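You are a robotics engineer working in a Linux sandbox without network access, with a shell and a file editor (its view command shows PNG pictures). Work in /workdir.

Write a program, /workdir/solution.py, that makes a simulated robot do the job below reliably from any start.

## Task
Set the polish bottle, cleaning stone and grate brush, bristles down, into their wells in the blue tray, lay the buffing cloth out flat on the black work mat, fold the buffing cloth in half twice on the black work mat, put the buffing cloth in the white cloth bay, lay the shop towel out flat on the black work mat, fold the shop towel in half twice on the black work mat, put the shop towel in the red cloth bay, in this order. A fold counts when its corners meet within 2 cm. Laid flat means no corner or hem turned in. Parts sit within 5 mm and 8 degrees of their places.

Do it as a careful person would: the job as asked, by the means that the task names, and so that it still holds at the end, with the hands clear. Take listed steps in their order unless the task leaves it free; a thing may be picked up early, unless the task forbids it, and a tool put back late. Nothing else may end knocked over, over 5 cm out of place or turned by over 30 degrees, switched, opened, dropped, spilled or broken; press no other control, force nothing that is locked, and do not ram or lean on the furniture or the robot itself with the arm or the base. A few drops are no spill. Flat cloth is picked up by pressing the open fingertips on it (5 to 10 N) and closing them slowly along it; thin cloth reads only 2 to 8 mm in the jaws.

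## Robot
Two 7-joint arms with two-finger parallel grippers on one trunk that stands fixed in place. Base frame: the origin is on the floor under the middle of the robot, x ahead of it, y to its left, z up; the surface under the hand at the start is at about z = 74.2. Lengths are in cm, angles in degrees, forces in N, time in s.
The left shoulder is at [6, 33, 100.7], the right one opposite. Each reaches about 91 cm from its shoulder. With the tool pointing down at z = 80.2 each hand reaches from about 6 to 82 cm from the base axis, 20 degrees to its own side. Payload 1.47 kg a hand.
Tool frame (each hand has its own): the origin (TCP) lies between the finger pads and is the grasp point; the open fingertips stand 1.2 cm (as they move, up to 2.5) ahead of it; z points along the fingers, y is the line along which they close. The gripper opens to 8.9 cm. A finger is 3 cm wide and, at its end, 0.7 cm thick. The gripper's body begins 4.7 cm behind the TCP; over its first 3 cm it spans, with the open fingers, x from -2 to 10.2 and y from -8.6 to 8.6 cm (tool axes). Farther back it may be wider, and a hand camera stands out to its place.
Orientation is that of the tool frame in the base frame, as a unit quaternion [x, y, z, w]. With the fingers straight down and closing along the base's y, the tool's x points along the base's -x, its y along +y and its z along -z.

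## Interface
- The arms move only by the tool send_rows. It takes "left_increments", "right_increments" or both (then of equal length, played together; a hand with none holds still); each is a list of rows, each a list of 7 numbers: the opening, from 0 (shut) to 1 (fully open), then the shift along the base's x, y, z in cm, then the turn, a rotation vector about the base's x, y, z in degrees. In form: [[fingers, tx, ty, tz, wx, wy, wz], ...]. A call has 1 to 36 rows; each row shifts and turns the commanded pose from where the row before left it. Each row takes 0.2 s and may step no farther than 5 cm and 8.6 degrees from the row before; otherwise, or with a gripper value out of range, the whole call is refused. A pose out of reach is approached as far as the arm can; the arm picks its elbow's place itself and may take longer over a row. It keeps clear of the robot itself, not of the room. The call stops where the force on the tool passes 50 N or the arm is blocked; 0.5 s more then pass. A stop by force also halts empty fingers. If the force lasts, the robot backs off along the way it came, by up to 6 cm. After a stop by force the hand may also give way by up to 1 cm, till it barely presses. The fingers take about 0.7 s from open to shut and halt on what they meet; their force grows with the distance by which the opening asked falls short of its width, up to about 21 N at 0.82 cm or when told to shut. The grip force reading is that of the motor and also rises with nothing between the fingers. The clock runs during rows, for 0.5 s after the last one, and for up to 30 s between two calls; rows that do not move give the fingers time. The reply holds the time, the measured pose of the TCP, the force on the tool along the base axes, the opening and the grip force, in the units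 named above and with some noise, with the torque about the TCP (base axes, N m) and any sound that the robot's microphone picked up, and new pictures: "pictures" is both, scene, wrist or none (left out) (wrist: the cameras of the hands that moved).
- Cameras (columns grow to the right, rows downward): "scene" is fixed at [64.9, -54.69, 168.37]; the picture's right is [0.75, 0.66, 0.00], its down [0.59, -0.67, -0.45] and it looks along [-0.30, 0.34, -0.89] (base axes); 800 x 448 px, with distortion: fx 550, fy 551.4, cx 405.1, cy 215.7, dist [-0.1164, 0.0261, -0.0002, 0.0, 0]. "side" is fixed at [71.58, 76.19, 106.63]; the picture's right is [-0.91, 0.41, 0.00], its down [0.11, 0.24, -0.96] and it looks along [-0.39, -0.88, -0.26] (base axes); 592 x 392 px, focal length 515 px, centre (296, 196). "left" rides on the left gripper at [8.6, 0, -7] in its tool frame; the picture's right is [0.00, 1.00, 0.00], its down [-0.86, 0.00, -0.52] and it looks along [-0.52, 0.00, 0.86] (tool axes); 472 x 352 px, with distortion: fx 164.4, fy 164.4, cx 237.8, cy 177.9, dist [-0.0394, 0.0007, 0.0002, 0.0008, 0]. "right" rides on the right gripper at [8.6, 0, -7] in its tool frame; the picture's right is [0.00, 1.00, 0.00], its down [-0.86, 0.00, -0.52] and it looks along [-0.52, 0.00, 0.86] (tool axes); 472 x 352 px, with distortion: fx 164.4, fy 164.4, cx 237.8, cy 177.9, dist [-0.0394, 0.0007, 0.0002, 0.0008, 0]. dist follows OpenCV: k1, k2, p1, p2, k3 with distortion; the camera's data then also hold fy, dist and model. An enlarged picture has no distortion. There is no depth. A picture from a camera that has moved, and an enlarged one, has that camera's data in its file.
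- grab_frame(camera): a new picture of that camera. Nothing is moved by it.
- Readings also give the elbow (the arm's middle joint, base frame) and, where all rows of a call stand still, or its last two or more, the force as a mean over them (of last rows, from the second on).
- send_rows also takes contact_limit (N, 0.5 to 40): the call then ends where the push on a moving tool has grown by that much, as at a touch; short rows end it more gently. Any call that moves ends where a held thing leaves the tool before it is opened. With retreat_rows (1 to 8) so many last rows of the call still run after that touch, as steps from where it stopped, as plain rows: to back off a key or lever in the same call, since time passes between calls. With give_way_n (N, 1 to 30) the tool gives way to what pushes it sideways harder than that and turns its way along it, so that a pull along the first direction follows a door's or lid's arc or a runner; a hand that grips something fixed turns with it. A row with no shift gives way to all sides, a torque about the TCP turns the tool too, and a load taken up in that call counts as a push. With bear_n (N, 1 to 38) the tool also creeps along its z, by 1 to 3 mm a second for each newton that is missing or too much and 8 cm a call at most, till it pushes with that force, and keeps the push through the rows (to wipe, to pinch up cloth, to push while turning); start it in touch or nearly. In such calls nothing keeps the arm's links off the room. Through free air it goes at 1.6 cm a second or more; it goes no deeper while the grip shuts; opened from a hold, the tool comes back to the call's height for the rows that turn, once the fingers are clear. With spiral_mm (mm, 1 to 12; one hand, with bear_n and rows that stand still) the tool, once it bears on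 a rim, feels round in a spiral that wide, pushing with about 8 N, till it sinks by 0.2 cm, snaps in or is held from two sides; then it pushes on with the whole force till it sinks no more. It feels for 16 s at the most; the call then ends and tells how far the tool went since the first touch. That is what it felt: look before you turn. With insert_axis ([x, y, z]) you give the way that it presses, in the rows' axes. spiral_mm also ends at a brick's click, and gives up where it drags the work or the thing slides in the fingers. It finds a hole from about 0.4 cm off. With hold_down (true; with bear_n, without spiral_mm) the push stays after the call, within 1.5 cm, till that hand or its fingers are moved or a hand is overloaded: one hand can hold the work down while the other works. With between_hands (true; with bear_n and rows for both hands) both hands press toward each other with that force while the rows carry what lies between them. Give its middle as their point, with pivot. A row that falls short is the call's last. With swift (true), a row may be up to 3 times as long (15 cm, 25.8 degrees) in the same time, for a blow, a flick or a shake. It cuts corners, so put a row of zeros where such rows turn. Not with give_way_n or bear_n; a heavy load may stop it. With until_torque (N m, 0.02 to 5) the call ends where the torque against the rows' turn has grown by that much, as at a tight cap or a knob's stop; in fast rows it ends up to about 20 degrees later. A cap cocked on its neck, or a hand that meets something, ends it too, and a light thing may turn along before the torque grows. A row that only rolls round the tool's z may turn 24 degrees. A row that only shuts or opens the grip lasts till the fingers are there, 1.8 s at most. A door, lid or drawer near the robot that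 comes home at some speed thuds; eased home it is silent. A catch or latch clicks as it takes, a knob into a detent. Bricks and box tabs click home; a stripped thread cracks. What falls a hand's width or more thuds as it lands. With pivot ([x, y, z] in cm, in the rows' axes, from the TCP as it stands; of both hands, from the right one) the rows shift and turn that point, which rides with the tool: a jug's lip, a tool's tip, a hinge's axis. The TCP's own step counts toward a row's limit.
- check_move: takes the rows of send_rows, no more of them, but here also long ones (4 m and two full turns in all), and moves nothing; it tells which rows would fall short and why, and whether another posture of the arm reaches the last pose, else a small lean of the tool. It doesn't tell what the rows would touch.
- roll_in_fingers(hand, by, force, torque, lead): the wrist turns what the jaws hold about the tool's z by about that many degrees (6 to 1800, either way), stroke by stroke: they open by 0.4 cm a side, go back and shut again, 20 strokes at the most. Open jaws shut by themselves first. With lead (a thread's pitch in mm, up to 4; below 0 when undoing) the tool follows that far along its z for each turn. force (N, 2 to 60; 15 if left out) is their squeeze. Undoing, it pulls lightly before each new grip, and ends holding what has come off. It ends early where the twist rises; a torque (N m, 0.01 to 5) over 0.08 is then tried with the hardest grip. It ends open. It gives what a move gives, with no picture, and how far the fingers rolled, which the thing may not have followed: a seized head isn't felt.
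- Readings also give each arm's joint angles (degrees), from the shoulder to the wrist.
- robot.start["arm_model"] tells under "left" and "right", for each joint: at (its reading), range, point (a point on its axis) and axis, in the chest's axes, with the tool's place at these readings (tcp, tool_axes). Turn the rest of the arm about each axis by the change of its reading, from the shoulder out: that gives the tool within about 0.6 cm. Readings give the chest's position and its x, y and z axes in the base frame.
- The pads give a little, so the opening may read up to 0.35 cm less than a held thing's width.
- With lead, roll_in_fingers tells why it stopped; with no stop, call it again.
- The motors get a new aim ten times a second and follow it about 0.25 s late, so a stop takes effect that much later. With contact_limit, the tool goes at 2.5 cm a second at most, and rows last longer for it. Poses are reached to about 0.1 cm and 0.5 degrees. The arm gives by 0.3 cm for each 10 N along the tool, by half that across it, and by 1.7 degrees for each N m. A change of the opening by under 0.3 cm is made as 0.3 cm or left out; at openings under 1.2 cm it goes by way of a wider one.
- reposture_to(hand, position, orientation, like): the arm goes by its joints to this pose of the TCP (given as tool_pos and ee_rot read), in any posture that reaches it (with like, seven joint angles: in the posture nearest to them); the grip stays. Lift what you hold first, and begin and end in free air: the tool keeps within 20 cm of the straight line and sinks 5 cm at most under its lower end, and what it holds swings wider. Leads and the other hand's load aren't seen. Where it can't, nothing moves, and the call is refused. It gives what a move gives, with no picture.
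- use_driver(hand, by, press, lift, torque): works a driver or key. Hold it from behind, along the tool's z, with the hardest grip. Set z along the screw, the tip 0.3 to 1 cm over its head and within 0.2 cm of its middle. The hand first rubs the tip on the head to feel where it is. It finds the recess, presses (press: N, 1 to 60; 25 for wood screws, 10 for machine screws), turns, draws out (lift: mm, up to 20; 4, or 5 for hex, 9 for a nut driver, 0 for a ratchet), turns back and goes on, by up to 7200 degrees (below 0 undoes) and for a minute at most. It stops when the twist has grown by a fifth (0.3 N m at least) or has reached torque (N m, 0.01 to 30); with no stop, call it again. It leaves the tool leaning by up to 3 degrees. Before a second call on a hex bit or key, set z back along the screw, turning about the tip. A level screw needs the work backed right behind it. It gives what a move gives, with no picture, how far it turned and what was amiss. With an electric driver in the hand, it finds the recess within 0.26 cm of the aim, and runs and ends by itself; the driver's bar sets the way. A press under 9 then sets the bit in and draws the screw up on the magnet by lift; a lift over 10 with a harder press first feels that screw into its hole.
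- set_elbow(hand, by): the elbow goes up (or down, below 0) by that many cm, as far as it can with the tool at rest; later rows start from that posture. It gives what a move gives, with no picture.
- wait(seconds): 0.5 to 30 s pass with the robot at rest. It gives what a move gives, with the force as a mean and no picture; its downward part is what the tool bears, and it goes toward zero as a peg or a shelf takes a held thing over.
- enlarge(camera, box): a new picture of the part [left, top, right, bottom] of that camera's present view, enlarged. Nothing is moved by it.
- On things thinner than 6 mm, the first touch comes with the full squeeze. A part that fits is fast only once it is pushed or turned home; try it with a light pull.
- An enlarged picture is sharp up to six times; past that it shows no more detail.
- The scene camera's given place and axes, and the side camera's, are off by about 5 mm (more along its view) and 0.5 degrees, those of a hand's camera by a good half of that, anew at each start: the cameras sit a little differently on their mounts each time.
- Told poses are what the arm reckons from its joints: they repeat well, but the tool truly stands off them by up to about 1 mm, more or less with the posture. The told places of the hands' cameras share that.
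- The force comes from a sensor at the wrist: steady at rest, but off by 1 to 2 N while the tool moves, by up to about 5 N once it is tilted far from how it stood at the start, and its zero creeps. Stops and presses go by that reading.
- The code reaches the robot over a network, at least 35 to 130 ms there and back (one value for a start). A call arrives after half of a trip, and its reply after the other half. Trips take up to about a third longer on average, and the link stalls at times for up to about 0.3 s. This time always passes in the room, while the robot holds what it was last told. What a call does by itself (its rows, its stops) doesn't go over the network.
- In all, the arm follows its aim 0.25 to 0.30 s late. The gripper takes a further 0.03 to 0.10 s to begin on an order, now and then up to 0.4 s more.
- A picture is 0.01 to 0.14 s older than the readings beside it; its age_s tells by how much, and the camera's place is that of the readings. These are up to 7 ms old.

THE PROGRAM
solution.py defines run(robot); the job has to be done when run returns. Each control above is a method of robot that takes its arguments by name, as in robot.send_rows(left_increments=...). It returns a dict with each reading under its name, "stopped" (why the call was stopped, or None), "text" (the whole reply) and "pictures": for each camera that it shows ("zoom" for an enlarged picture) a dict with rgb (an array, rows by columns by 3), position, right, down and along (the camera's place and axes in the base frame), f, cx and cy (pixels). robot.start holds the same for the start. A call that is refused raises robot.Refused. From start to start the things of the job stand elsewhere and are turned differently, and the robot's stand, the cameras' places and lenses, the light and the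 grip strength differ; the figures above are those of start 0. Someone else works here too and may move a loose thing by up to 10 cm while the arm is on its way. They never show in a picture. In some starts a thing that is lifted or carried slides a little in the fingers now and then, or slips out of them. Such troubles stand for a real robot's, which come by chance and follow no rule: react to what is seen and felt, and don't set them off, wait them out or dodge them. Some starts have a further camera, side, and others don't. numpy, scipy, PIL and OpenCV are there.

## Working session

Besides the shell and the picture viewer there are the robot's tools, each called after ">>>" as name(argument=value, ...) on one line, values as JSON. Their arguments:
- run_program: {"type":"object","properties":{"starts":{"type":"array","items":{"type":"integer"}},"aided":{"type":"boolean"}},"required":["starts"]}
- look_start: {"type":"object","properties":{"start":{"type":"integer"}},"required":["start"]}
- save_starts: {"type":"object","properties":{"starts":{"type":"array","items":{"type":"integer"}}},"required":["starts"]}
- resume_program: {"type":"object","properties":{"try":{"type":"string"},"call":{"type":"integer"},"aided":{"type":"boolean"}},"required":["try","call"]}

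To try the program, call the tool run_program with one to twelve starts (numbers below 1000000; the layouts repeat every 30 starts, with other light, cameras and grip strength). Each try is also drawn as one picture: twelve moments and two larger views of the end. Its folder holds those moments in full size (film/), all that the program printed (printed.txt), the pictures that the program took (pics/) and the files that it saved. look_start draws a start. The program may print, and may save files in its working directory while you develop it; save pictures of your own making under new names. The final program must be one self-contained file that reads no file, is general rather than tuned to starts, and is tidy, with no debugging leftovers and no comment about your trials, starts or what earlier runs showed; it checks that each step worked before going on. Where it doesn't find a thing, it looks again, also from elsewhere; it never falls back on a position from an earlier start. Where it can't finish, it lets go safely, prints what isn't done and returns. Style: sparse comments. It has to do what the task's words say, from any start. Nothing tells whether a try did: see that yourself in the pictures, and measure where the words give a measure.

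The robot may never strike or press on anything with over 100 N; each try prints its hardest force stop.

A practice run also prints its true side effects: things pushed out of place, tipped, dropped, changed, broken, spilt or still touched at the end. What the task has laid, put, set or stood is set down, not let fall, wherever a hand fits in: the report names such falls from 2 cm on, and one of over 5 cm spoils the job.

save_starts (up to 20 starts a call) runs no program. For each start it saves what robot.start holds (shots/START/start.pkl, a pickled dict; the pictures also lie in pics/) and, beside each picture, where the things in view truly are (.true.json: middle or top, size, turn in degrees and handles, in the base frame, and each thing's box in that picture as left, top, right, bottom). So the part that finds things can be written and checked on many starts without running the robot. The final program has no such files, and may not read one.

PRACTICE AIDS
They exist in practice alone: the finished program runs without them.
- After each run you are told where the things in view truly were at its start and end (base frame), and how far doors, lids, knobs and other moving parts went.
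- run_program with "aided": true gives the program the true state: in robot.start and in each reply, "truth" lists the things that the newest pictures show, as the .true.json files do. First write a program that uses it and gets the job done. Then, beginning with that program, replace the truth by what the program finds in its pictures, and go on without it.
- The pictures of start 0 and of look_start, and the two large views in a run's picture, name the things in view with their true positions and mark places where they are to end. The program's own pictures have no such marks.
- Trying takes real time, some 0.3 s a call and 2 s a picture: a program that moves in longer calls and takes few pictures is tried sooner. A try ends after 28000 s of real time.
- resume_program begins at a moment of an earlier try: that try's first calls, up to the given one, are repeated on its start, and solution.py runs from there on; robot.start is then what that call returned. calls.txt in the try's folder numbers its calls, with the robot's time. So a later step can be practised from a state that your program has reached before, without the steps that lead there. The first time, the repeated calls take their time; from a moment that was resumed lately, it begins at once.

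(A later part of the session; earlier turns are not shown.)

```bash
cd /workdir; cat src/p1_vision.py src/p2_things.py src/p3_body.py
```

```text
# ---------------------------------------------------------------- pictures

class Mount:
    """What is learnt about one camera: its offset from the told place, and its colour cast."""

    def __init__(self):
        self.offset = np.zeros(6)
        self.white = None


class View:
    def __init__(self, picture, mount, opening=None):
        self.mount, self.opening = mount, opening
        self.told_axes = np.array([picture[k] for k in ('right', 'down', 'along')], float)
        self.told_place = vec(picture['position'])
        self.focal = vec(picture['f'], picture.get('fy') or picture['f'])
        self.centre = vec(picture['cx'], picture['cy']) - .5
        self.dist = picture.get('dist')
        self.rgb = cv2.GaussianBlur(np.asarray(picture['rgb'], np.float32)[..., :3], (0, 0), .6) + 4
        if mount.white is None:
            mount.white = self.neutral()
        self.rgb /= mount.white

    @property
    def place(self):
        return self.told_place + self.mount.offset[:3] @ self.told_axes

    @property
    def axes(self):
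        return turn(self.mount.offset[3:]) @ self.told_axes

    def neutral(self):
        """The cast of the grey table and the black mat, which fill most of the work area."""
        rgb, seen = self.plan(Grid((25, -45), (70, 45), 1), TABLE)
        tint = np.log(rgb[seen] / rgb[seen][:, 1:2])
        mode = vec(.1, 0, -.1)
        for radius in (.4, .25, .15, .1, .1):
            near = np.linalg.norm(tint - mode, axis=1) < radius
            mode = np.median(tint[near], axis=0) if near.any() else mode
        return np.exp(mode).astype(np.float32)

    def project(self, points):
        """Pixels of these points, and whether they are in view and clear of the own hand."""
        q = (np.asarray(points, float) - self.place) @ self.axes.T
        depth = np.maximum(q[..., 2], 1e-3)
        x, y = np.clip(q[..., 0] / depth, -2, 2), np.clip(q[..., 1] / depth, -2, 2)
        seen = q[..., 2] > 1
        if self.opening is not None:
            gap = (self.opening / 2 - .2) / 13
            seen &= (y < .08 + .08 * (self.opening / 8.9) ** 3) | ((np.abs(x) < gap) & (y < .6))
        if self.dist is not None:
            k1, k2, p1, p2, k3 = self.dist
            r2 = x * x + y * y
            k = 1 + r2 * (k1 + r2 * (k2 + r2 * k3))
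            x, y = x * k + 2 * p1 * x * y + p2 * (r2 + 2 * x * x), y * k + p1 * (r2 + 2 * y * y) + 2 * p2 * x * y
        uv = np.stack([x, y], -1) * self.focal + self.centre
        seen &= ((uv > 1) & (uv < vec(self.rgb.shape[1::-1]) - 2)).all(-1)
        return uv, seen

    def sample(self, uv):
        return cv2.remap(self.rgb, uv.astype(np.float32), None, cv2.INTER_LINEAR, borderMode=cv2.BORDER_REPLICATE)

    def plan(self, grid, z):
        """The picture as seen from straight above, true for things at height z."""
        uv, seen = self.project(np.dstack([grid.xy, np.full(grid.shape, z)]))
        return self.sample(uv), seen


class Grid:
    """Cells over the table; rows run along x, columns along y."""

    def __init__(self, low, high, cell):
        self.low, self.cell = vec(low), cell
        self.xy = np.dstack(np.meshgrid(*(np.arange(a, b, cell) for a, b in zip(low, high)), indexing='ij'))
        self.shape = self.xy.shape[:2]


def ramp(v, a, b):
    return np.clip((v - a) / (b - a), 0, 1)


def colour(name, rgb):
    """How surely each pixel has that colour, from 0 to 1, whatever its brightness."""
    red, blue = np.log(rgb[..., 0] / rgb[..., 1]), np.log(rgb[..., 2] / rgb[..., 1])
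    if name == 'red':
        return ramp(red, .5, .7)
    if name == 'blue':
        return ramp(blue - red, .3, .5)
    if name == 'tan':
        return ramp(red, .06, .12) * ramp(red, .5, .4) * ramp(blue, -.15, -.25) * ramp(blue, -.85, -.7)
    if name == 'yellow':
        return ramp(blue, -.45, -.68) * ramp(red, -.1, 0)
    if name == 'green':
        return ramp(red + blue, -.18, -.38) * ramp(red, -.02, -.12) * ramp(blue, .05, -.05)
    return ramp(np.hypot(red, blue), .25, .12)


# ---------------------------------------------------------------- rigid things

def rectangle(length, width, centre=(0, 0)):
    return np.array([[1, 1], [-1, 1], [-1, -1], [1, -1]]) * vec(length, width) / 2 + centre


def circle(radius, centre=(0, 0), sides=16):
    return np.array([toward(a) for a in np.arange(sides) * 360 / sides]) * radius + centre


def layers(*rings):
    return np.vstack([np.c_[ring, np.full(len(ring), z)] for ring, z in rings])


def box_faces(*size):
    square = layers((rectangle(1, 1), .5))
    return [np.roll(square * (1, 1, side), k, 1) * size for k in range(3) for side in (1, -1)]


class Pose:
    def __init__(self, place, axes):
        self.place, self.axes = vec(place), np.asarray(axes, float)

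    def apply(self, points):
        return points @ self.axes.T + self.place

    def moved(self, step):
        return Pose(self.place + step[:3], turn(step[3:]) @ self.axes)


class Model:
    """A thing as convex solids, seen by their silhouettes, as faces of a box, and as flat rings that are dark inside."""

    def __init__(self, solids=(), rings=(), faces=(), spacing=.35):
        self.solids, self.rings, self.faces, self.spacing = solids, rings, faces, spacing

    def outline(self, view, pose, floor=0):
        """Points on the visible edges, their outward directions in the picture, and whether the outside is brighter."""
        eye = (view.place - pose.place) @ pose.axes
        loops = [(ring, 1, None) for ring in self.rings]
        loops += [(face, 0, None) for face in self.faces if unit(eye - face.mean(0)) @ unit(face.mean(0)) > .15]
        hulls = []
        for solid in self.solids:
            uv = view.project(pose.apply(solid))[0].astype(np.float32)
            order = cv2.convexHull(uv, returnPoints=False)[:, 0]
            loops.append((solid[order], 0, list(hulls)))
            hulls.append(uv[order])
        out = []
        for loop, sign, covers in loops:
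            loop = np.vstack([loop, loop[:1]])
            along = np.r_[0, np.cumsum(np.linalg.norm(np.diff(loop, axis=0), axis=1))]
            marks = np.arange(self.spacing / 2, along[-1], self.spacing)
            points, ahead = (np.stack([np.interp(marks + d, along, c) for c in loop.T], 1) for d in (0, .02))
            uv, seen = view.project(pose.apply(points))
            normal = (view.project(pose.apply(ahead))[0] - uv)[:, ::-1] * (1, -1)
            normal /= np.maximum(np.linalg.norm(normal, axis=1, keepdims=True), 1e-9)
            normal *= np.sign(((uv - uv.mean(0)) * normal).sum())
            for cover in covers or ():
                seen &= np.array([cv2.pointPolygonTest(cover, tuple(p), True) < -1 for p in uv.tolist()])
            above = pose.apply(points)[:, 2] > floor
            seen &= above
            out.append((points[seen], normal[seen], np.full(seen.sum(), sign), above.sum()))
        points, normals, signs, counts = zip(*out)
        return np.vstack(points), np.vstack(normals), np.hstack(signs), sum(counts)


def find_edges(view, uv, normals, signs, reach):
    """Offsets, in pixels along the normals, to the nearest clear edges, and how clear they are."""
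    steps = np.arange(-np.ceil(2 * reach) - 2, np.ceil(2 * reach) + 3) / 2
    lines = uv[:, None] + steps[None, :, None] * normals[:, None]
    profile = sum(view.sample(lines + k * normals[:, None, ::-1] * (1, -1)) for k in (-1.5, 0, 1.5))
    level = cv2.blur(profile.mean(-1), (13, 1))[:, 1:-1]
    slope = (profile[:, 2:] - profile[:, :-2]) / level[..., None]
    steps = steps[1:-1]
    signs = signs[:, None]
    strength = np.where(signs == 0, np.sqrt((slope ** 2).mean(-1)), np.maximum(signs * slope.mean(-1), 0))
    before, here, after = strength[:, :-2], strength[:, 1:-1], strength[:, 2:]
    merit = np.tanh(here / .08) * np.exp(-.7 * (steps[1:-1] / reach) ** 2) * ((here >= before) & (here > after))
    rows, best = np.arange(len(uv)), merit.argmax(1)
    a, b, c = before[rows, best], here[rows, best], after[rows, best]
    offsets = steps[1:-1][best] + np.clip((a - c) / np.minimum(2 * (a - 2 * b + c), -1e-9), -.5, .5) / 2
    return offsets, np.tanh((b / .035) ** 2) * (merit[rows, best] > 0)


ON_TABLE = vec(3, 3, .001, .001, .001, 30)
HELD_STILL = np.full(6, .001)
MOUNT_PLAY = vec(.3, .3, .3, .3, .3, .3)


def fit(views, model, pose, freedom=ON_TABLE, reaches=(.7, .4, .25, .15), mount=None, floor=0):
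    """Draws a pose, and a camera's offset if its mount is given, onto the edges; also tells the share of edges met."""
    spread = vec(freedom, MOUNT_PLAY if mount else [])
    state = vec(np.zeros(6), mount.offset if mount else [])

    def pixels(view, points, state):
        if mount:
            mount.offset = state[6:]
        return view.project(pose.moved(state[:6]).apply(points))[0]

    met = 0
    for reach in reaches:
        slopes, gaps, weights, scales, wanted = [], [], [], [], 0
        for view in views:
            points, normals, signs, count = model.outline(view, pose.moved(state[:6]), floor)
            if len(points) <= .2 * count:
                continue
            wanted += max(len(points), .7 * count)
            scale = max(reach * view.focal[0] / norm(pose.place - view.place), 1.5)
            uv = pixels(view, points, state)
            gap, weight = find_edges(view, uv, normals, signs, scale)
            slopes.append(np.stack([((pixels(view, points, state + d) - uv) * normals).sum(1) / .01
                                    for d in np.eye(len(state)) * .01], 1))
            pixels(view, points, state)
            gaps.append(gap), weights.append(weight), scales.append(np.full(len(gap), scale / 2))
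        if not wanted:
            return pose, 0
        slopes, gaps, weights, scales = np.vstack(slopes), np.hstack(gaps), np.hstack(weights), np.hstack(scales)
        step = np.zeros(len(state))
        for _ in range(5):
            w = weights / (1 + ((gaps - slopes @ step) / scales) ** 2) ** 2
            step = np.linalg.solve(slopes.T * w @ slopes + np.diag(spread ** -2.), slopes.T @ (w * gaps) - state / spread ** 2)
        state = state + step
        hits = weights * np.exp(-((gaps - slopes @ step) / scales) ** 2 / 2)
        facing = np.stack([(slopes[:, :2] @ toward(a)) ** 2 for a in range(0, 180, 10)]) / ((slopes[:, :2] ** 2).sum(1) + 1e-9)
        met = (hits.sum() + (facing @ hits / (facing.sum(1) + 1e-9)).min() * len(hits)) / 2 / wanted
        if mount:
            mount.offset = state[6:]
    return pose.moved(state[:6]), float(met)


def search(views, grid, z, rings, patches, angles, count=3):
    """The likeliest places and turns of a flat figure at height z: rings show as edges, patches by their colour."""
    plans = [view.plan(grid, z) for view in views]
    share = np.array([seen for _, seen in plans], np.float32)
    share /= np.maximum(share.sum(0), 1)
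    edges, tints = np.zeros((18,) + grid.shape, np.float32), {name: 0 for _, name in patches}
    for (rgb, _), weight in zip(plans, share):
        dx, dy = np.gradient(cv2.GaussianBlur(np.log(rgb), (0, 0), .8) / grid.cell, axis=(0, 1))
        power = (dx ** 2 + dy ** 2).mean(-1) + 1e-6
        clear = np.tanh(power / .012)
        crest = clear * weight * power / cv2.dilate(power, np.ones((3, 3)))
        for k, (c, s) in enumerate(map(toward, np.arange(18) * 10.)):
            edges[k] += crest * (((dx * c + dy * s) ** 2).mean(-1) / power) ** 3
        for name in tints:
            tints[name] += weight * colour(name, rgb) * (1 - clear if name == 'grey' else 1)
    half = int(max(np.abs(shape).max() * 1.2 for shape in list(rings) + [p for p, _ in patches]) / grid.cell) + 3

    def mean_over(image, shape, filled):
        kernel = np.zeros((2 * half + 1,) * 2, np.uint8)
        corners = np.round((shape[:, ::-1] / grid.cell + half) * 16).astype(np.int32)
        if filled:
            cv2.fillPoly(kernel, [corners], 255, cv2.LINE_AA, 4)
        else:
            cv2.polylines(kernel, [corners], False, 255, 1, cv2.LINE_AA, 4)
        return cv2.filter2D(image, -1, kernel / np.float32(kernel.sum()), borderType=cv2.BORDER_CONSTANT)

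    best, best_angle = np.full(grid.shape, -np.inf), np.zeros(grid.shape)
    for angle in angles:
        spin = turn(0, 0, angle)[:2, :2].T
        sides = [np.array([a, b]) for ring in rings for a, b in zip(ring @ spin, np.roll(ring @ spin, 1, 0))]
        score = np.mean([np.log(mean_over(edges[round(bearing(s[1] - s[0]) / 10 + 9) % 18], s, False) + .05) for s in sides], 0)
        for shape, name in patches:
            score += np.log(mean_over(tints[name], shape @ spin, True) + .05)
        best_angle[score > best] = angle
        best = np.maximum(best, score)
    found = []
    for _ in range(count):
        at = np.unravel_index(best.argmax(), grid.shape)
        found.append((grid.xy[at], best_angle[at], float(np.exp(best[at]))))
        best[np.linalg.norm(grid.xy - grid.xy[at], axis=-1) < 2] = -np.inf
    return found


class Part:
    """A part's own frame lies in its middle, x along its length, z up when it stands as it should."""

    def __init__(self, name, size, well, model, tint, grip_height):
        self.name, self.size, self.well, self.model = name, vec(size), vec(well), model
        self.tint, self.grip_height = tint, grip_height

    def resting(self, xy, angle, lie, floor=MAT):
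        axes = turn(0, 0, angle) @ turn(LIES[lie])
        return Pose(vec(xy, floor + np.abs(axes[2]) @ self.size / 2), axes)


LIES = {'upright': (0, 0, 0), 'side': (90, 0, 0), 'end': (0, 90, 0), 'back': (180, 0, 0)}
BOTTLE = Part('polish bottle', (3.8, 3.8, 11.9), (-12.78, 9.58), Model([
    layers((circle(1.15), 4.25), (circle(1.15), 5.95)),
    layers((circle(1.75), -5.95), (circle(1.9), -5.7), (circle(1.9), 2.7), (circle(1.7), 3.5), (circle(1.1), 4.2))]), 'blue', 7.6)
STONE = Part('cleaning stone', (7.1, 3.1, 4.2), (-4.08, 9.58), Model(faces=box_faces(7.05, 3.05, 4.2)), 'grey', 4.2)
BRUSH = Part('grate brush', (14.1, 2.9, 3.8), (9.42, 9.58), Model([
    layers((rectangle(14.1, 2.2), -.3), (rectangle(14.1, 2.9), .1), (rectangle(14.1, 2.9), 1.5), (rectangle(14.1, 2.2), 1.9))]), 'tan', 4.2)
PARTS = (BOTTLE, STONE, BRUSH)
WELL_RIMS = [circle(1.97, BOTTLE.well, 24), rectangle(7.27, 3.3, STONE.well), rectangle(14.3, 3.1, BRUSH.well)]
WELLS = Model(rings=[layers((rim, 0)) for rim in WELL_RIMS])
TRAY_RIM = rectangle(36.4, 25.2)
TRAY_HULL = layers((TRAY_RIM, TABLE - STRIP), (TRAY_RIM, 0), (rectangle(36.4, 18.8, (0, -3.2)), TRAY_TOP - STRIP))
MAT_RIM = rectangle(36, 33.6)
WORK_MAT = Model(rings=[layers((MAT_RIM, 0))], spacing=1)
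WHITE_BAY, RED_BAY, BAY_SIZE = vec(-9, -3.2), vec(9, -3.2), vec(17.6, 18)


def figures(part):
    """For each way a part can lie: its height above the floor, edges and colours as seen from above, and the turns to try."""
    half, whole = np.arange(0, 180, 7.5), np.arange(0, 360, 7.5)
    if part is BOTTLE:
        cap = rectangle(1.3, 1.6, (5.1, 0))
        return {'upright': (11.9, [circle(1.15, sides=6)], [(circle(.8), 'blue')], [0]),
                'end': (2.2, [rectangle(9.6, 3.9, (-1.15, 0))], [(cap, 'blue'), (rectangle(1, 1.6, (3.1, 0)), 'white')], whole)}
    if part is STONE:
        return {lie: (z, [rectangle(a, b)], [(rectangle(a - 1.4, b - 1.4), 'grey')], half)
                for lie, (a, b, z) in {'upright': (7.1, 3.1, 4.2), 'side': (7.1, 4.2, 3.1), 'end': (4.2, 3.1, 7.1)}.items()}
    block = rectangle(14.1, 2.2, (0, -.8))
    return {'upright': (3.6, [rectangle(14.1, 2.9)], [(rectangle(13, 2), 'tan')], half),
            'side': (2.6, [block], [(rectangle(13, 1.4, (0, -.8)), 'tan')], whole),
            'back': (2, [rectangle(14.1, 2.9)], [(rectangle(13, 2.9), 'tan')], half),
            'end': (14.1, [rectangle(2.2, 2.9, (.8, 0))], [(rectangle(1.6, 2.2, (.8, 0)), 'tan')], whole)}


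# ---------------------------------------------------------------- the arms

SHOULDER = {'left': vec(6, 33), 'right': vec(6, -33)}
SIDE = {'left': 1, 'right': -1}
FULL_WIDTH = 8.9
FINGERS_DOWN = np.diag([-1., 1., -1.])


def tool_axes(yaw, lean=(0, 0)):
    """Yaw 0 has the camera toward the robot; lean is the level vector, in degrees, along which the fingers point."""
    return turn(lean[1], -lean[0], 0) @ turn(0, 0, yaw) @ FINGERS_DOWN


def finger_reach(width):
    """How far the fingertips stand ahead of the TCP."""
    return np.sqrt(5.4 ** 2 - (max(width - 1.9, 0) / 2) ** 2) - 2.88


def spare_reach(hand, place):
    """How much farther the upright tool could go from its shoulder."""
    return np.sqrt(72.3 ** 2 - max(place[2] - 77, 0) ** 2) - norm(place[:2] - SHOULDER[hand])


def reaching_lean(hand, place):
    return unit(place[:2] - SHOULDER[hand]) * np.clip((1 - spare_reach(hand, place)) / .38, 0, 35)


def wrist_yaw(hand, place, yaw, period=360, near=None):
    """The yaw, among those that differ by the period, that the wrist reaches best."""
    middle = bearing(place[:2] - SHOULDER[hand]) + SIDE[hand] * 172
    options = [yaw + k * period for k in range(-12, 13)]
    allowed = [a for a in options if abs(a - middle) < 168] or [min(options, key=lambda a: abs(a - middle))]
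    return min(allowed, key=lambda a: abs(a - (middle if near is None else near)))


class Body:
    def __init__(self, robot):
        self.robot, self.now = robot, robot.start
        self.width = {h: self.opening(h) if self.opening(h) > 5 else 0 for h in HANDS}
        self.mounts = {h: Mount() for h in HANDS}

    def place(self, hand):
        return vec(self.now[hand + '_tool_pos'])

    def axes(self, hand):
        return Rotation.from_quat(self.now[hand + '_ee_rot']).as_matrix()

    def opening(self, hand):
        return self.now[hand + '_opening']

    def force(self, hand):
        return vec(self.now[hand + '_ft_force'])

    def lean(self, hand):
        z = self.axes(hand)[:, 2]
        return unit(z[:2]) * np.degrees(np.arctan2(norm(z[:2]), -z[2]))

    def yaw(self, hand):
        lean = self.lean(hand)
        yaw = bearing(-turn(-lean[1], lean[0], 0) @ self.axes(hand)[:, 0])
        wound = bearing(self.place(hand)[:2] - SHOULDER[hand]) + SIDE[hand] * (171 + self.now[hand + '_joint angles'][6])
        return wound + wrap(yaw - wound)

    def call(self, control, **arguments):
        try:
            self.now = getattr(self.robot, control)(**arguments)
        except self.robot.Refused as refusal:
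            raise Trouble(f'{control} was refused: {refusal}')
        return self.now

    def call_camera(self, control, hand, **arguments):
        return next(iter(getattr(self.robot, control)(camera=hand, **arguments)['pictures'].values()))

    def look(self, hand):
        return View(self.call_camera('grab_frame', hand), self.mounts[hand], self.opening(hand))

    def plan(self, paths, step, spin):
        """Rows for each hand's stations, which may give: to, by, z, yaw, lean, width and the least number of rows."""
        at = {h: dict(to=self.place(h), yaw=self.yaw(h), lean=self.lean(h), width=self.width[h]) for h in paths}
        rows = {h: [] for h in paths}
        for index in range(max(map(len, paths.values()))):
            goal, count = {}, 1
            for h, path in paths.items():
                station = path[index] if index < len(path) else {}
                g = goal[h] = {key: station.get(key, value) for key, value in at[h].items()}
                g['to'], g['lean'] = vec(g['to']) + station.get('by', 0), vec(g['lean'])
                g['to'][2] = station.get('z', g['to'][2])
                swing = abs(g['yaw'] - at[h]['yaw']) + norm(g['lean'] - at[h]['lean'])
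                count = max(count, station.get('rows', 1), int(np.ceil(max(norm(g['to'] - at[h]['to']) / step, swing / spin) - .02)))
            for h, g in goal.items():
                poses = [{key: value + (g[key] - value) * k / count for key, value in at[h].items()} for k in range(count + 1)]
                for a, b in zip(poses, poses[1:]):
                    twist = Rotation.from_matrix(tool_axes(b['yaw'], b['lean']) @ tool_axes(a['yaw'], a['lean']).T)
                    rows[h].append(vec(np.clip(b['width'] / FULL_WIDTH, 0, 1), b['to'] - a['to'], twist.as_rotvec(degrees=True)).tolist())
            at = goal
        return rows, at

    def move(self, paths, step=4.5, spin=8.2, may_empty=False, **options):
        """Moves the hands together; tells whether a touch ended it, and raises Trouble for any other early end."""
        rows, goal = self.plan(paths, step, spin)
        for first in range(0, max(map(len, rows.values())), 36):
            self.call('send_rows', **{h + '_increments': r[first:first + 36] for h, r in rows.items()}, **options)
            self.width.update({h: r[first:first + 36][-1][0] * FULL_WIDTH for h, r in rows.items()})
            stop = self.now['stopped']
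            if stop and 'as much as was asked' in stop:
                return True
            if stop and may_empty and 'left the tool' in stop:
                return False
            if stop:
                raise Trouble(stop)
        free = slice(2) if 'bear_n' in options else slice(3)
        if any(norm((self.place(h) - g['to'])[free]) > 1.2 for h, g in goal.items()):
            raise Trouble('a hand fell short of its place')
        return False

    def go(self, hand, *stations, **options):
        return self.move({hand: stations}, **options)

    def raise_elbow(self, hand, play=35):
        """Brings the arm back into the upright plane through its hand: clear of the walls and of its joints' ends."""
        share = 1
        for _ in range(6):
            joints = vec(self.now[hand + '_joint angles'])
            if abs(joints[2]) < play and abs(joints[4]) < min(play, 15):
                return
            upright = vec(bearing(self.place(hand)[:2] - SHOULDER[hand]), joints[1] * np.cos(np.radians(joints[2])), 0, joints[3], 0, joints[5:])
            try:
                self.call('reposture_to', hand=hand, position=self.place(hand).tolist(), orientation=self.now[hand + '_ee_rot'],
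                          like=(joints + share * (upright - joints)).tolist())
                if share == 1:
                    return
                share = 1
            except Trouble:
                share /= 2

    def fly(self, goals, height=92):
        """Takes empty hands, over everything on the table, to their goals: a place and a yaw each."""
        paths = {}
        for h, (place, yaw) in goals.items():
            here, there = self.place(h), vec(place[:2], max(place[2], height))
            rise = vec(here[:2], max(here[2], height))
            paths[h] = [dict(to=rise, lean=reaching_lean(h, rise)), dict(to=there, yaw=yaw, lean=reaching_lean(h, there))]
            if place[2] < height:
                paths[h].append(dict(to=place, lean=reaching_lean(h, place)))
        if all(self.place(h)[2] > height - .5 for h in goals):
            paths = {h: path[1:] for h, path in paths.items()}
        self.move(paths)
        for h in goals:
            self.raise_elbow(h)
```

```bash
cd /workdir; cat src/p4_parts.py src/p5_sheets.py
```

```text
# ---------------------------------------------------------------- the tray and the parts

NUDGES = .15 * np.array([(0, 0), (1, 0), (-1, 0), (0, 1), (0, -1), (2, 0), (-2, 0), (1, 1), (-1, -1), (1, -1), (-1, 1), (0, 2), (0, -2)])


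class Bench(Body):
    def __init__(self, robot):
        super().__init__(robot)
        self.tray = self.mat = None
        self.seated, self.loose = [], {}

    def in_tray(self, xy, z=STRIP):
        return vec(self.tray.apply(vec(xy, 0))[:2], z)

    def park(self, hand):
        place = vec(42, 38, 98) if hand == 'left' else vec(58, self.tray.place[1] + 3, 94)
        self.fly({hand: (place, SIDE[hand] * 180)})

    def survey(self):
        """Finds the tray and the mat, and from the tray's wells the true place of the right hand's camera."""
        here = self.place('right')
        self.move({'left': [dict(to=vec(42, 38, 100), width=FULL_WIDTH)],
                   'right': [dict(to=vec(max(here[0], 46), max(here[1], -20), 102), width=FULL_WIDTH)]})
        for hand in HANDS:
            self.raise_elbow(hand)
        for spot in (None, (48, -16), (56, -12), (44, -22)):
            views = self.overview(spot, (-90,), 102) if spot else [self.look('right')]
            guesses = self.tray_guesses(views)
            if guesses and self.calibrate_right(guesses[0], views):
                break
        else:
            raise Trouble('the tray is not clearly seen')
        around = self.in_tray((0, 31))[:2]
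        for yaw in (-90, -230, -150):
            views = self.overview(around, (yaw,))
            xy, angle, _ = search(views, Grid(around - 36, around + 36, .4), MAT, [MAT_RIM], [], np.arange(-9, 10, 3), 1)[0]
            self.mat, met = fit(views, WORK_MAT, Pose(vec(xy, MAT), turn(0, 0, angle)), reaches=(1.5, .7, .3))
            if met > .35:
                self.loose = {part: self.candidates(part, views)[0][1] for part in PARTS}
                return views
        raise Trouble('the mat is not clearly seen')

    def calibrate_right(self, guess, views):
        self.tray, mount, fits = guess, self.mounts['right'], []
        for yaw in sorted((-255, -180, -90), key=lambda a: abs(a - self.yaw('right'))):
            self.fly({'right': (self.in_tray((3, 9.5), 96) if yaw == -180 else self.in_tray((2, 11), 92), yaw)})
            views = views + [self.look('right')]
        for guess in self.tray_guesses(views):
            for shift in (0, 1.2, -1.2):
                mount.offset = np.zeros(6)
                fits.append((*fit(views, WELLS, guess.moved(vec(shift, np.zeros(5))), reaches=(.9, .6, .4, .25, .15), mount=mount), mount.offset))
        self.tray, met, offset = max(fits, key=lambda f: f[1], default=(guess, 0, 0))
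        mount.offset = offset if met > .65 else np.zeros(6)
        return met > .65

    def tray_guesses(self, views):
        """Likely poses of the tray, sought round its red bay."""
        grid = Grid((10, -75), (95, 10), .25)
        red = np.any([seen & (colour('red', rgb) > .5) for rgb, seen in (view.plan(grid, MAT) for view in views)], axis=0)
        count, _, stats, centres = cv2.connectedComponentsWithStats(np.uint8(red))
        if count < 2 or stats[1:, 4].max() * grid.cell ** 2 < 50:
            return []
        around = grid.low + centres[1 + stats[1:, 4].argmax()][::-1] * grid.cell - RED_BAY
        patches = [(rectangle(34, 5.5, (0, 9.6)), 'blue'), (rectangle(15, 15, RED_BAY), 'red')]
        found = search(views, Grid(around - 30, around + 30, .25), STRIP + .2, [TRAY_RIM], patches, np.arange(-21, 22, 3))
        return [Pose(vec(xy, STRIP), turn(0, 0, angle)) for xy, angle, _ in found]

    def overview(self, centre, yaws, height=103):
        views = []
        for yaw in yaws:
            self.fly({'right': (vec(max(centre[0] + 4, 47), centre[1], height), yaw)})
            views.append(self.look('right'))
        return views

    def refit_tray(self, busy=None):
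        """Follows the tray, which may have been shifted, by its outline and by the wells that are surely empty."""
        model = Model([TRAY_HULL], [ring for ring, part in zip(WELLS.rings, PARTS) if part not in self.seated + [busy]], spacing=.5)
        self.make_way('right')
        for rise in (0, 5):
            views = []
            for xy, z, yaw in (((4, 6), 96, -90), ((4, 11), 94, -180)):
                self.fly({'right': (self.in_tray(vec(xy) + rise, z + rise), yaw)})
                views.append(self.look('right'))
            fits = [fit(views, model, pose, reaches=(1, .6, .4, .25, .15)) for pose in [self.tray] + self.tray_guesses(views)]
            tray, met = max(fits, key=lambda f: f[1])
            if met > .5:
                self.tray = tray if np.abs(tray.apply(TRAY_HULL) - self.tray.apply(TRAY_HULL)).max() > .2 else self.tray
                return views
        raise Trouble('the tray is not clearly seen')

    def candidates(self, part, views):
        """Ways the part may be lying, the likeliest first."""
        grid, found = Grid(self.mat.place[:2] - (26, 46), self.mat.place[:2] + (36, 34), .25), []
        for lie, (z, rings, patches, angles) in figures(part).items():
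            for xy, angle, score in search(views, grid, MAT + z, rings, patches, angles):
                pose, met = fit(views, part.model, part.resting(xy, angle, lie))
                found.append((met * score * (1 if lie == 'upright' else .9), pose, lie))
        return sorted(found, key=lambda f: -f[0])

    def grip_yaw(self, hand, part, pose, lie):
        """The yaw for a grip across the part from above that best clears the bottle in its well."""
        if part is BOTTLE and lie == 'upright':
            return wrist_yaw(hand, pose.place, 180)
        length = max(pose.axes.T * part.size[:, None], key=lambda a: norm(a[:2]))
        options = {wrist_yaw(hand, pose.place, bearing(length) + a) for a in (0, 180)}

        def cost(yaw):
            x, y, _ = (self.in_tray(BOTTLE.well) - pose.place) @ tool_axes(yaw)
            gap = max(-x - 4, x - 11.5, abs(y) - 7.5) if BOTTLE in self.seated else 9
            return abs(yaw - SIDE[hand] * 180) + 200 * max(4 - gap, 0)
        return min(options, key=cost)

    def hand_for(self, place):
        spare = {h: spare_reach(h, place) for h in HANDS}
        return 'left' if spare['right'] < min(.5, spare['left'] - 2) else 'right'

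    def approach(self, part, pose, lie):
        """Hovers over the supposed part, at last closely, and returns the hand and the pose seen from there, or None."""
        hand = self.hand_for(pose.place)
        self.make_way(hand)
        top, views = 2 * pose.place[2] - MAT, []
        for height in (max(top + 6, 91), top + 5):
            self.fly({hand: (vec(pose.place[:2], height), self.grip_yaw(hand, part, pose, lie))}, min(height, 91))
            views.append(self.look(hand))
            if self.tray_gap(pose.place) < 1:
                pose, met = fit(views, part.model, pose, vec(3, 3, 2, 8, 8, 30), (1.2, .7, .4, .25, .15), floor=STRIP + .3)
            else:
                pose, met = fit(views[-1:], part.model, pose)
            if met < .55:
                return None
            if top + 5 > 90:
                break
        return hand, pose

    def make_way(self, hand):
        other = HANDS[hand == 'left']
        if SIDE[other] * (self.place(other)[1] - (34 if other == 'left' else self.tray.place[1] + 6)) < 0:
            self.park(other)
        if hand == 'left':
            self.calibrate_left()

    def calibrate_left(self):
        mount, views = self.mounts['left'], []
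        if mount.offset.any():
            return
        for yaw, z in ((180, 103), (270, 98)):
            self.fly({'left': (vec(self.mat.place[:2] + (0, 8), z), yaw)})
            views.append(self.look('left'))
        fit(views, WORK_MAT, self.mat, HELD_STILL, (1.2, .8, .5, .3), mount)

    def locate(self, part, views):
        """Finds the part, starting from these views, and ends with a hand hovering over it."""
        mat = self.mat.place[:2]
        spots = [(mat, (-90, -230)), (mat + (12, 0), (-180,)), (mat + (0, -22), (-180, -90), 96), (mat + (0, 14), (-90,))]
        for spot in [None] + spots:
            if spot:
                self.make_way('right')
                views = self.overview(*spot)
            for _ in range(3):
                found = self.candidates(part, views) if views else []
                if not found or found[0][0] < .15:
                    break
                seen = self.approach(part, *found[0][1:])
                if seen:
                    return seen + found[0][2:]
                hand = self.hand_for(found[0][1].place)
                self.fly({hand: (vec(self.place(hand)[:2], 98), self.yaw(hand))})
                views = [self.look(hand)]
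        raise Trouble(f'the {part.name} is not to be found')

    def take(self, hand, place, yaw, width, lean=(0, 0)):
        back = -tool_axes(yaw, lean)[:, 2]
        clear = np.clip(self.place(hand)[2] - place[2] - .5, 3, 7)
        over = dict(to=place + back * clear, yaw=yaw, lean=lean, width=min(width + 2.2, FULL_WIDTH), rows=2)
        self.go(hand, *([dict(over, z=self.place(hand)[2])] if norm(lean) > 3 else []), over)
        if self.go(hand, dict(to=place), contact_limit=6):
            raise Trouble('the fingers met something on the way down')
        self.go(hand, dict(width=0, rows=4), dict(rows=2))
        self.check_hold(hand, width)

    def check_hold(self, hand, width):
        if abs(self.opening(hand) - width + .05) > .4:
            raise Trouble('the part is not in the fingers')

    def set_down(self, hand, height):
        """Lowers what the hand holds till it rests, as it should at this height of the TCP, and lets go."""
        for limit in (3, 4, 6):
            self.go(hand, dict(z=height - 1.2), contact_limit=limit, may_empty=True)
            if self.place(hand)[2] < height + 1 or self.opening(hand) < 1.5:
                break
        self.let_go(hand)

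    def let_go(self, hand):
        self.go(hand, dict(width=min(self.opening(hand) + 1.2, FULL_WIDTH), rows=2), dict(rows=2), may_empty=True)
        self.go(hand, dict(by=-5 * self.axes(hand)[:, 2]))

    def clearance(self, part, start, end):
        """How far the way from start to end keeps from the other loose parts."""
        gaps = [99]
        for other, pose in self.loose.items():
            if other is not part and other not in self.seated:
                length = max(pose.axes.T * other.size[:, None], key=lambda a: norm(a[:2]))[:2]
                spine = pose.place[:2] + np.linspace(-.4, .4, 5)[:, None] * length
                gaps.append(np.linalg.norm(np.linspace(start[:2], end[:2], 30)[:, None] - spine, axis=-1).min() - 1.9)
        return min(gaps)

    def free_spot(self, part):
        spots = [vec(x, self.mat.place[1] + y) for x in np.arange(44, min(self.mat.place[0] + 13, 59), 2) for y in range(-6, 11, 2)]
        return max(spots, key=lambda s: min(self.clearance(part, s - (12, 4), s + (7, 2)), 9) - abs(s[0] - 49) / 4 - abs(s[1] + 2) / 8)

    def insert(self, part, pose):
        hand, width = 'right', part.size[1]
        place = vec(pose.place[:2], pose.place[2] - part.size[2] / 2 + part.grip_height)
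        self.take(hand, place, self.grip_yaw(hand, part, pose, 'upright'), width)
        upright = dict(yaw=bearing(self.tray.axes[:, 0]) - 180, lean=(0, 0))
        off_centre = (place - self.place(hand)) @ self.axes(hand)[:, 0]
        well = self.in_tray(part.well - (off_centre, 0), part.grip_height + STRIP + 2.6)
        beside = self.in_tray(part.well + (0, 7 + part.size[0] / 5), well[2])
        is_clear = self.clearance(part, place, beside) > part.size[0] / 2 + 1.5 and self.tray_gap(place) > part.size[0] / 2
        high = part.grip_height + MAT + 4.9
        self.go(hand, dict(z=high - 2.4 * is_clear), step=2)
        self.check_hold(hand, width)
        self.go(hand, dict(upright, to=beside, z=high - 2.4 * is_clear), dict(to=beside, rows=2), dict(to=well), dict(rows=2), step=2.2)
        self.check_hold(hand, width)
        if not self.sink(hand, well, upright, part.grip_height):
            self.go(hand, dict(z=high + 2), dict(to=beside, z=high + 2), dict(to=vec(self.free_spot(part), high)), step=2.2)
            self.set_down(hand, part.grip_height + MAT)
            raise Trouble('the part did not sink into its well')
        self.let_go(hand)

    def sink(self, hand, well, upright, grip_height):
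        """Lowers the held part into its well, trying a little to each side where it meets the rim."""
        rim, home = grip_height + STRIP, grip_height + WELL_FLOOR
        if self.go(hand, dict(upright, to=well, z=rim + .5, rows=5), contact_limit=3):
            return False
        for nudge in NUDGES:
            spot = well + self.tray.axes @ vec(nudge, 0)
            self.go(hand, dict(z=rim + .4), dict(upright, to=spot, z=rim + .4, rows=2))
            self.go(hand, dict(upright, to=spot, z=home - .8, rows=12), contact_limit=3)
            if self.place(hand)[2] < rim - .6:
                if self.place(hand)[2] > home + .25:
                    self.go(hand, dict(rows=5), bear_n=6)
                return True
        return False

    def tray_gap(self, place):
        return (np.abs((place - self.tray.place) @ self.tray.axes)[:2] - TRAY_RIM[0]).max()

    def is_seated(self, part):
        views = self.refit_tray(part)
        home = part.resting(self.in_tray(part.well)[:2], bearing(self.tray.axes[:, 0]), 'upright', WELL_FLOOR)
        fits = [fit(views, part.model, home, vec(1, 1, rise, 3, 3, 3), (.5, .3, .2, .15), floor=STRIP + .3) for rise in (1, .01)]
        pose, met = max(fits, key=lambda f: f[1])
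        top = views[0].sample(views[0].project(pose.apply(layers((circle(.6), part.size[2] / 2))))[0][None])
        is_home = norm(pose.place - home.place) < (.95 if part is BOTTLE else .42) and pose.axes[2, 2] > .99
        return met > .6 and is_home and colour(part.tint, top).mean() > .5

    def shift(self, hand, part, pose, lie, spin):
        """Carries the part, as it lies, to a free spot and turns it there."""
        yaw = self.grip_yaw(hand, part, pose, lie)
        spot = self.free_spot(part)
        yaw = min((yaw, wrist_yaw(hand, pose.place, yaw + 180)), key=lambda a: abs(a + spin - wrist_yaw(hand, spot, 180)))
        tall = np.abs(pose.axes[2]) @ part.size
        grip = max(min(tall * .62, tall - 2), tall - 4, 2.8)
        place = vec(pose.place[:2], pose.place[2] - tall / 2 + grip)
        lean = reaching_lean(hand, place)
        width = np.abs(tool_axes(yaw)[:, 1] @ pose.axes) @ part.size if part is not BOTTLE else part.size[1]
        self.fly({hand: (vec(place[:2], max(place[2] + 7, 88)), yaw)}, 88)
        self.take(hand, place, yaw, width, lean)
        along = toward(yaw + spin) * (lean @ toward(yaw))
        high = max(place[2] + 1, grip + MAT + 4.9)
        self.go(hand, dict(z=high, lean=reaching_lean(hand, vec(place[:2], high))), dict(to=vec(spot, high), yaw=wrist_yaw(hand, spot, yaw + spin), lean=along), step=2.2)
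        self.check_hold(hand, width)
        self.set_down(hand, grip + MAT)

    def rearrange(self, hand, part, pose, lie):
        """One step toward having the part upright within the right hand's reach: a shift, or a quarter tumble."""
        if lie == 'upright':
            return self.shift(hand, part, pose, lie, 0)
        rising = 2 if abs(pose.axes[2, 2]) < .5 and (part is not BRUSH or lie == 'end') else 0
        tall, wide = np.abs(pose.axes[2]) @ part.size, part.size[rising]
        leans = vec(62, -28) if tall < wide else vec(-28, 62)
        out = unit(pose.place[:2] - SHOULDER['right'])
        up = pose.axes[:, rising]
        if (part is STONE or rising == 0) and up[:2] @ out * leans[0] > 0:
            up = -up
        spin = wrap(bearing(-out * leans[0]) - bearing(up))
        if abs(spin) > 25 or norm(self.free_spot(part) - pose.place[:2]) > 5 or pose.place[2] - tall / 2 > MAT + .5:
            return self.shift(hand, part, pose, lie, spin)
        out = -unit(up[:2]) * np.sign(leans[0])
        first, last = max(tall / 2, 2.7), max(wide / 2, 2.7)
        place = pose.place + (first - tall / 2) * UP + (last - wide / 2) * up
        yaw = wrist_yaw('right', place, bearing(out) + 180)
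        width = np.abs(np.cross(up, UP) @ pose.axes) @ part.size if part is not BOTTLE else part.size[1]
        self.take('right', place, yaw, width, out * leans[0])
        self.go('right', dict(z=MAT + np.hypot(first, last) + 1.2), dict(lean=out * leans[1]), step=2, spin=6)
        self.check_hold('right', width)
        self.set_down('right', last + MAT)

    def back_off(self):
        """Sets down whatever a hand still holds and lifts both hands clear."""
        for hand in HANDS * 2:
            try:
                if self.width[hand] < .1 and self.opening(hand) > 1.5:
                    self.set_down(hand, MAT + 3)
                here = vec(self.place(hand)[:2], max(self.place(hand)[2], 96))
                if self.width[hand] < FULL_WIDTH or self.place(hand)[2] < 95:
                    self.go(hand, dict(z=max(self.place(hand)[2], 86), width=max(self.width[hand], 3)),
                            dict(to=here, lean=reaching_lean(hand, here)), dict(width=FULL_WIDTH))
            except Trouble as trouble:
                print(f'While backing off: {trouble}')

    def stow(self, part, views):
        for attempt in range(12):
            try:
                hand, pose, lie = self.locate(part, views)
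                self.loose[part] = pose
                if lie == 'upright' and norm((pose.place - self.in_tray(part.well))[:2]) < 1 and self.is_seated(part):
                    break
                if lie != 'upright' or hand != 'right' or spare_reach(hand, pose.place) < .5 or self.tray_gap(pose.place) < 1:
                    self.rearrange(hand, part, pose, lie)
                    self.back_off()
                else:
                    self.insert(part, pose)
                    if self.is_seated(part):
                        break
            except Trouble as trouble:
                print(f'{part.name}: {trouble}')
                self.back_off()
                self.refit_tray(part)
            views = [self.look('right')]
        else:
            raise Trouble(f'the {part.name} is not in its well')
        self.seated.append(part)



# ---------------------------------------------------------------- cloths as seen

CLOTH = 27.8
NEAR_RIGHT, FAR_RIGHT, FAR_LEFT, NEAR_LEFT = range(4)
BITE = 3.4


class Cloth:
    """How each fabric handles.

    bite: the breadth of edge that buckles up cleanly when two layers are pinched
    drift: how far it wanders to the left as it is laid out
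    face: whether the packet goes into its bay as it lay (1) or turned over (-1)
    fan: how far the packet's top has to be stroked toward the hems once it is there
    """

    def __init__(self, name, tint, bay, bite, drift, face, fan):
        self.name, self.tint, self.bay, self.bite, self.drift, self.face, self.fan = name, tint, bay, bite, drift, face, fan


CLOTHS = (Cloth('buffing cloth', 'yellow', WHITE_BAY, BITE, 1, -1, -2.7), Cloth('shop towel', 'green', RED_BAY, 1.7, 0, 1, 1.8))


def leftward(v):
    return vec(-v[1], v[0])


class Sheet:
    """A cloth's outline from above. Side k runs counter-clockwise from corner k to the next."""

    def __init__(self, rim, views, is_whole):
        self.rim, self.views, self.is_whole = rim, views, is_whole
        self.area = cv2.contourArea(np.float32(rim))
        box = cv2.boxPoints(cv2.minAreaRect(np.float32(rim)))
        self.centre = vec(box.mean(0))
        tips = sorted(box, key=lambda p: (bearing(p - self.centre) + 180) % 360)
        for k in list(range(4)) * 3:
            tips[k] = rim[(rim @ leftward(tips[k - 1] - tips[(k + 1) % 4])).argmax()]
        self.tips = np.roll(tips, -np.argmin(np.sum(tips, 1)), 0)
        self.outs = np.array([-leftward(unit(self.tips[(k + 1) % 4] - self.tips[k])) for k in range(4)])
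        self.corners = np.array([self.full_corner(k) for k in range(4)])
        self.sides = np.linalg.norm(np.roll(self.corners, -1, 0) - self.corners, axis=1)
        self.gaps = np.array([np.linalg.norm(rim - corner, axis=1).min() for corner in self.corners])

    def full_corner(self, k):
        """Where the corner would be if none of it were turned in."""
        near, outs = self.rim[np.linalg.norm(self.rim - self.tips[k], axis=1) < 5], self.outs[[k - 1, k]]
        return np.linalg.lstsq(outs, (near @ outs.T).max(0), rcond=.05)[0]

    def edge(self, place, out):
        """The outermost point of the cloth in front of a finger at this place."""
        ahead = self.rim[np.abs((self.rim - place) @ leftward(out)) < 1.2]
        return place + out * ((ahead - place) @ out).max() if len(ahead) else place

    def ways_out(self, k):
        """The outward directions at corner k: across the near or far hem, and across the right or left one."""
        return self.outs[[(3, 0), (1, 0), (1, 2), (3, 2)][k], ]

    def measures(self, depth, width, play):
        """Whether it is a rectangle so deep, away from the robot, and so wide."""
        return np.abs(self.sides - (depth, width, depth, width)).max() < play and self.gaps.max() < play + .3

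    def is_flat(self):
        return self.measures(CLOTH + .5, CLOTH + .5, 1.25) and self.gaps.max() < 1.05 and self.area > 712


def find_sheet(cloth, views, grid, z):
    shown, weights = np.zeros(grid.shape), np.zeros(grid.shape)
    for view in views:
        rgb, seen = view.plan(grid, z)
        weight = seen / (((grid.xy - view.place[:2]) ** 2).sum(-1) + (view.place[2] - z) ** 2) ** 3
        shown, weights = shown + weight * colour(cloth.tint, rgb), weights + weight
    mask = cv2.morphologyEx(np.uint8(shown > .6 * weights), cv2.MORPH_CLOSE, np.ones((5, 5)))
    contours = cv2.findContours(mask, cv2.RETR_EXTERNAL, cv2.CHAIN_APPROX_NONE)[0]
    rim = max(contours, key=cv2.contourArea, default=None)
    if rim is None or cv2.contourArea(rim) * grid.cell ** 2 < 20:
        return None
    columns, rows = rim[:, 0].T
    is_whole = cv2.erode(np.uint8(weights > 0), np.ones((5, 5)))[rows, columns].all()
    return Sheet(grid.xy[rows, columns], views, is_whole)


def raised_corners(cloth, view, corner, ways):
    """Where the bright lines of up to two upturned edges, which run along ways[0], end; the clearer one comes first."""
    steps = Grid((-7, -6), (3.5, 3.5), .04)
    rgb = view.sample(view.project(np.dstack([corner + steps.xy @ ways, np.full(steps.shape, MAT + 1.3)]))[0])
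    glow = cv2.GaussianBlur(np.log(rgb[..., 1]), (0, 0), sigmaX=.7, sigmaY=2)
    ridge = (glow - np.maximum(np.roll(glow, 4, 1), np.roll(glow, -4, 1))) * (np.roll(colour(cloth.tint, rgb), 5, 1) > .2)
    merit = np.clip(ridge, 0, .09) - .027
    ends = []
    for _ in range(2):
        total = merit.copy()
        for row in range(1, len(total)):
            last = total[row - 1]
            total[row] += np.maximum(last, np.maximum(np.roll(last, 1), np.roll(last, -1)) - .012)
        row, column = np.unravel_index(total.argmax(), total.shape)
        if total.max() < 1:
            break
        ends.append(corner + steps.xy[row, column] @ ways)
        for row in range(row, -1, -1):
            column += total[row, max(column - 1, 0):column + 2].argmax() - (column > 0)
            merit[row, max(column - 5, 0):column + 6] = -.027
    return ends


def widest_gap(points):
    return np.linalg.norm(points[:, None] - points, axis=-1).max()


def room_within(points, pose, size):
    """How far these points keep inside a rectangle."""
    return (size / 2 - np.abs((points - pose.place[:2]) @ pose.axes[:2, :2])).min()
```

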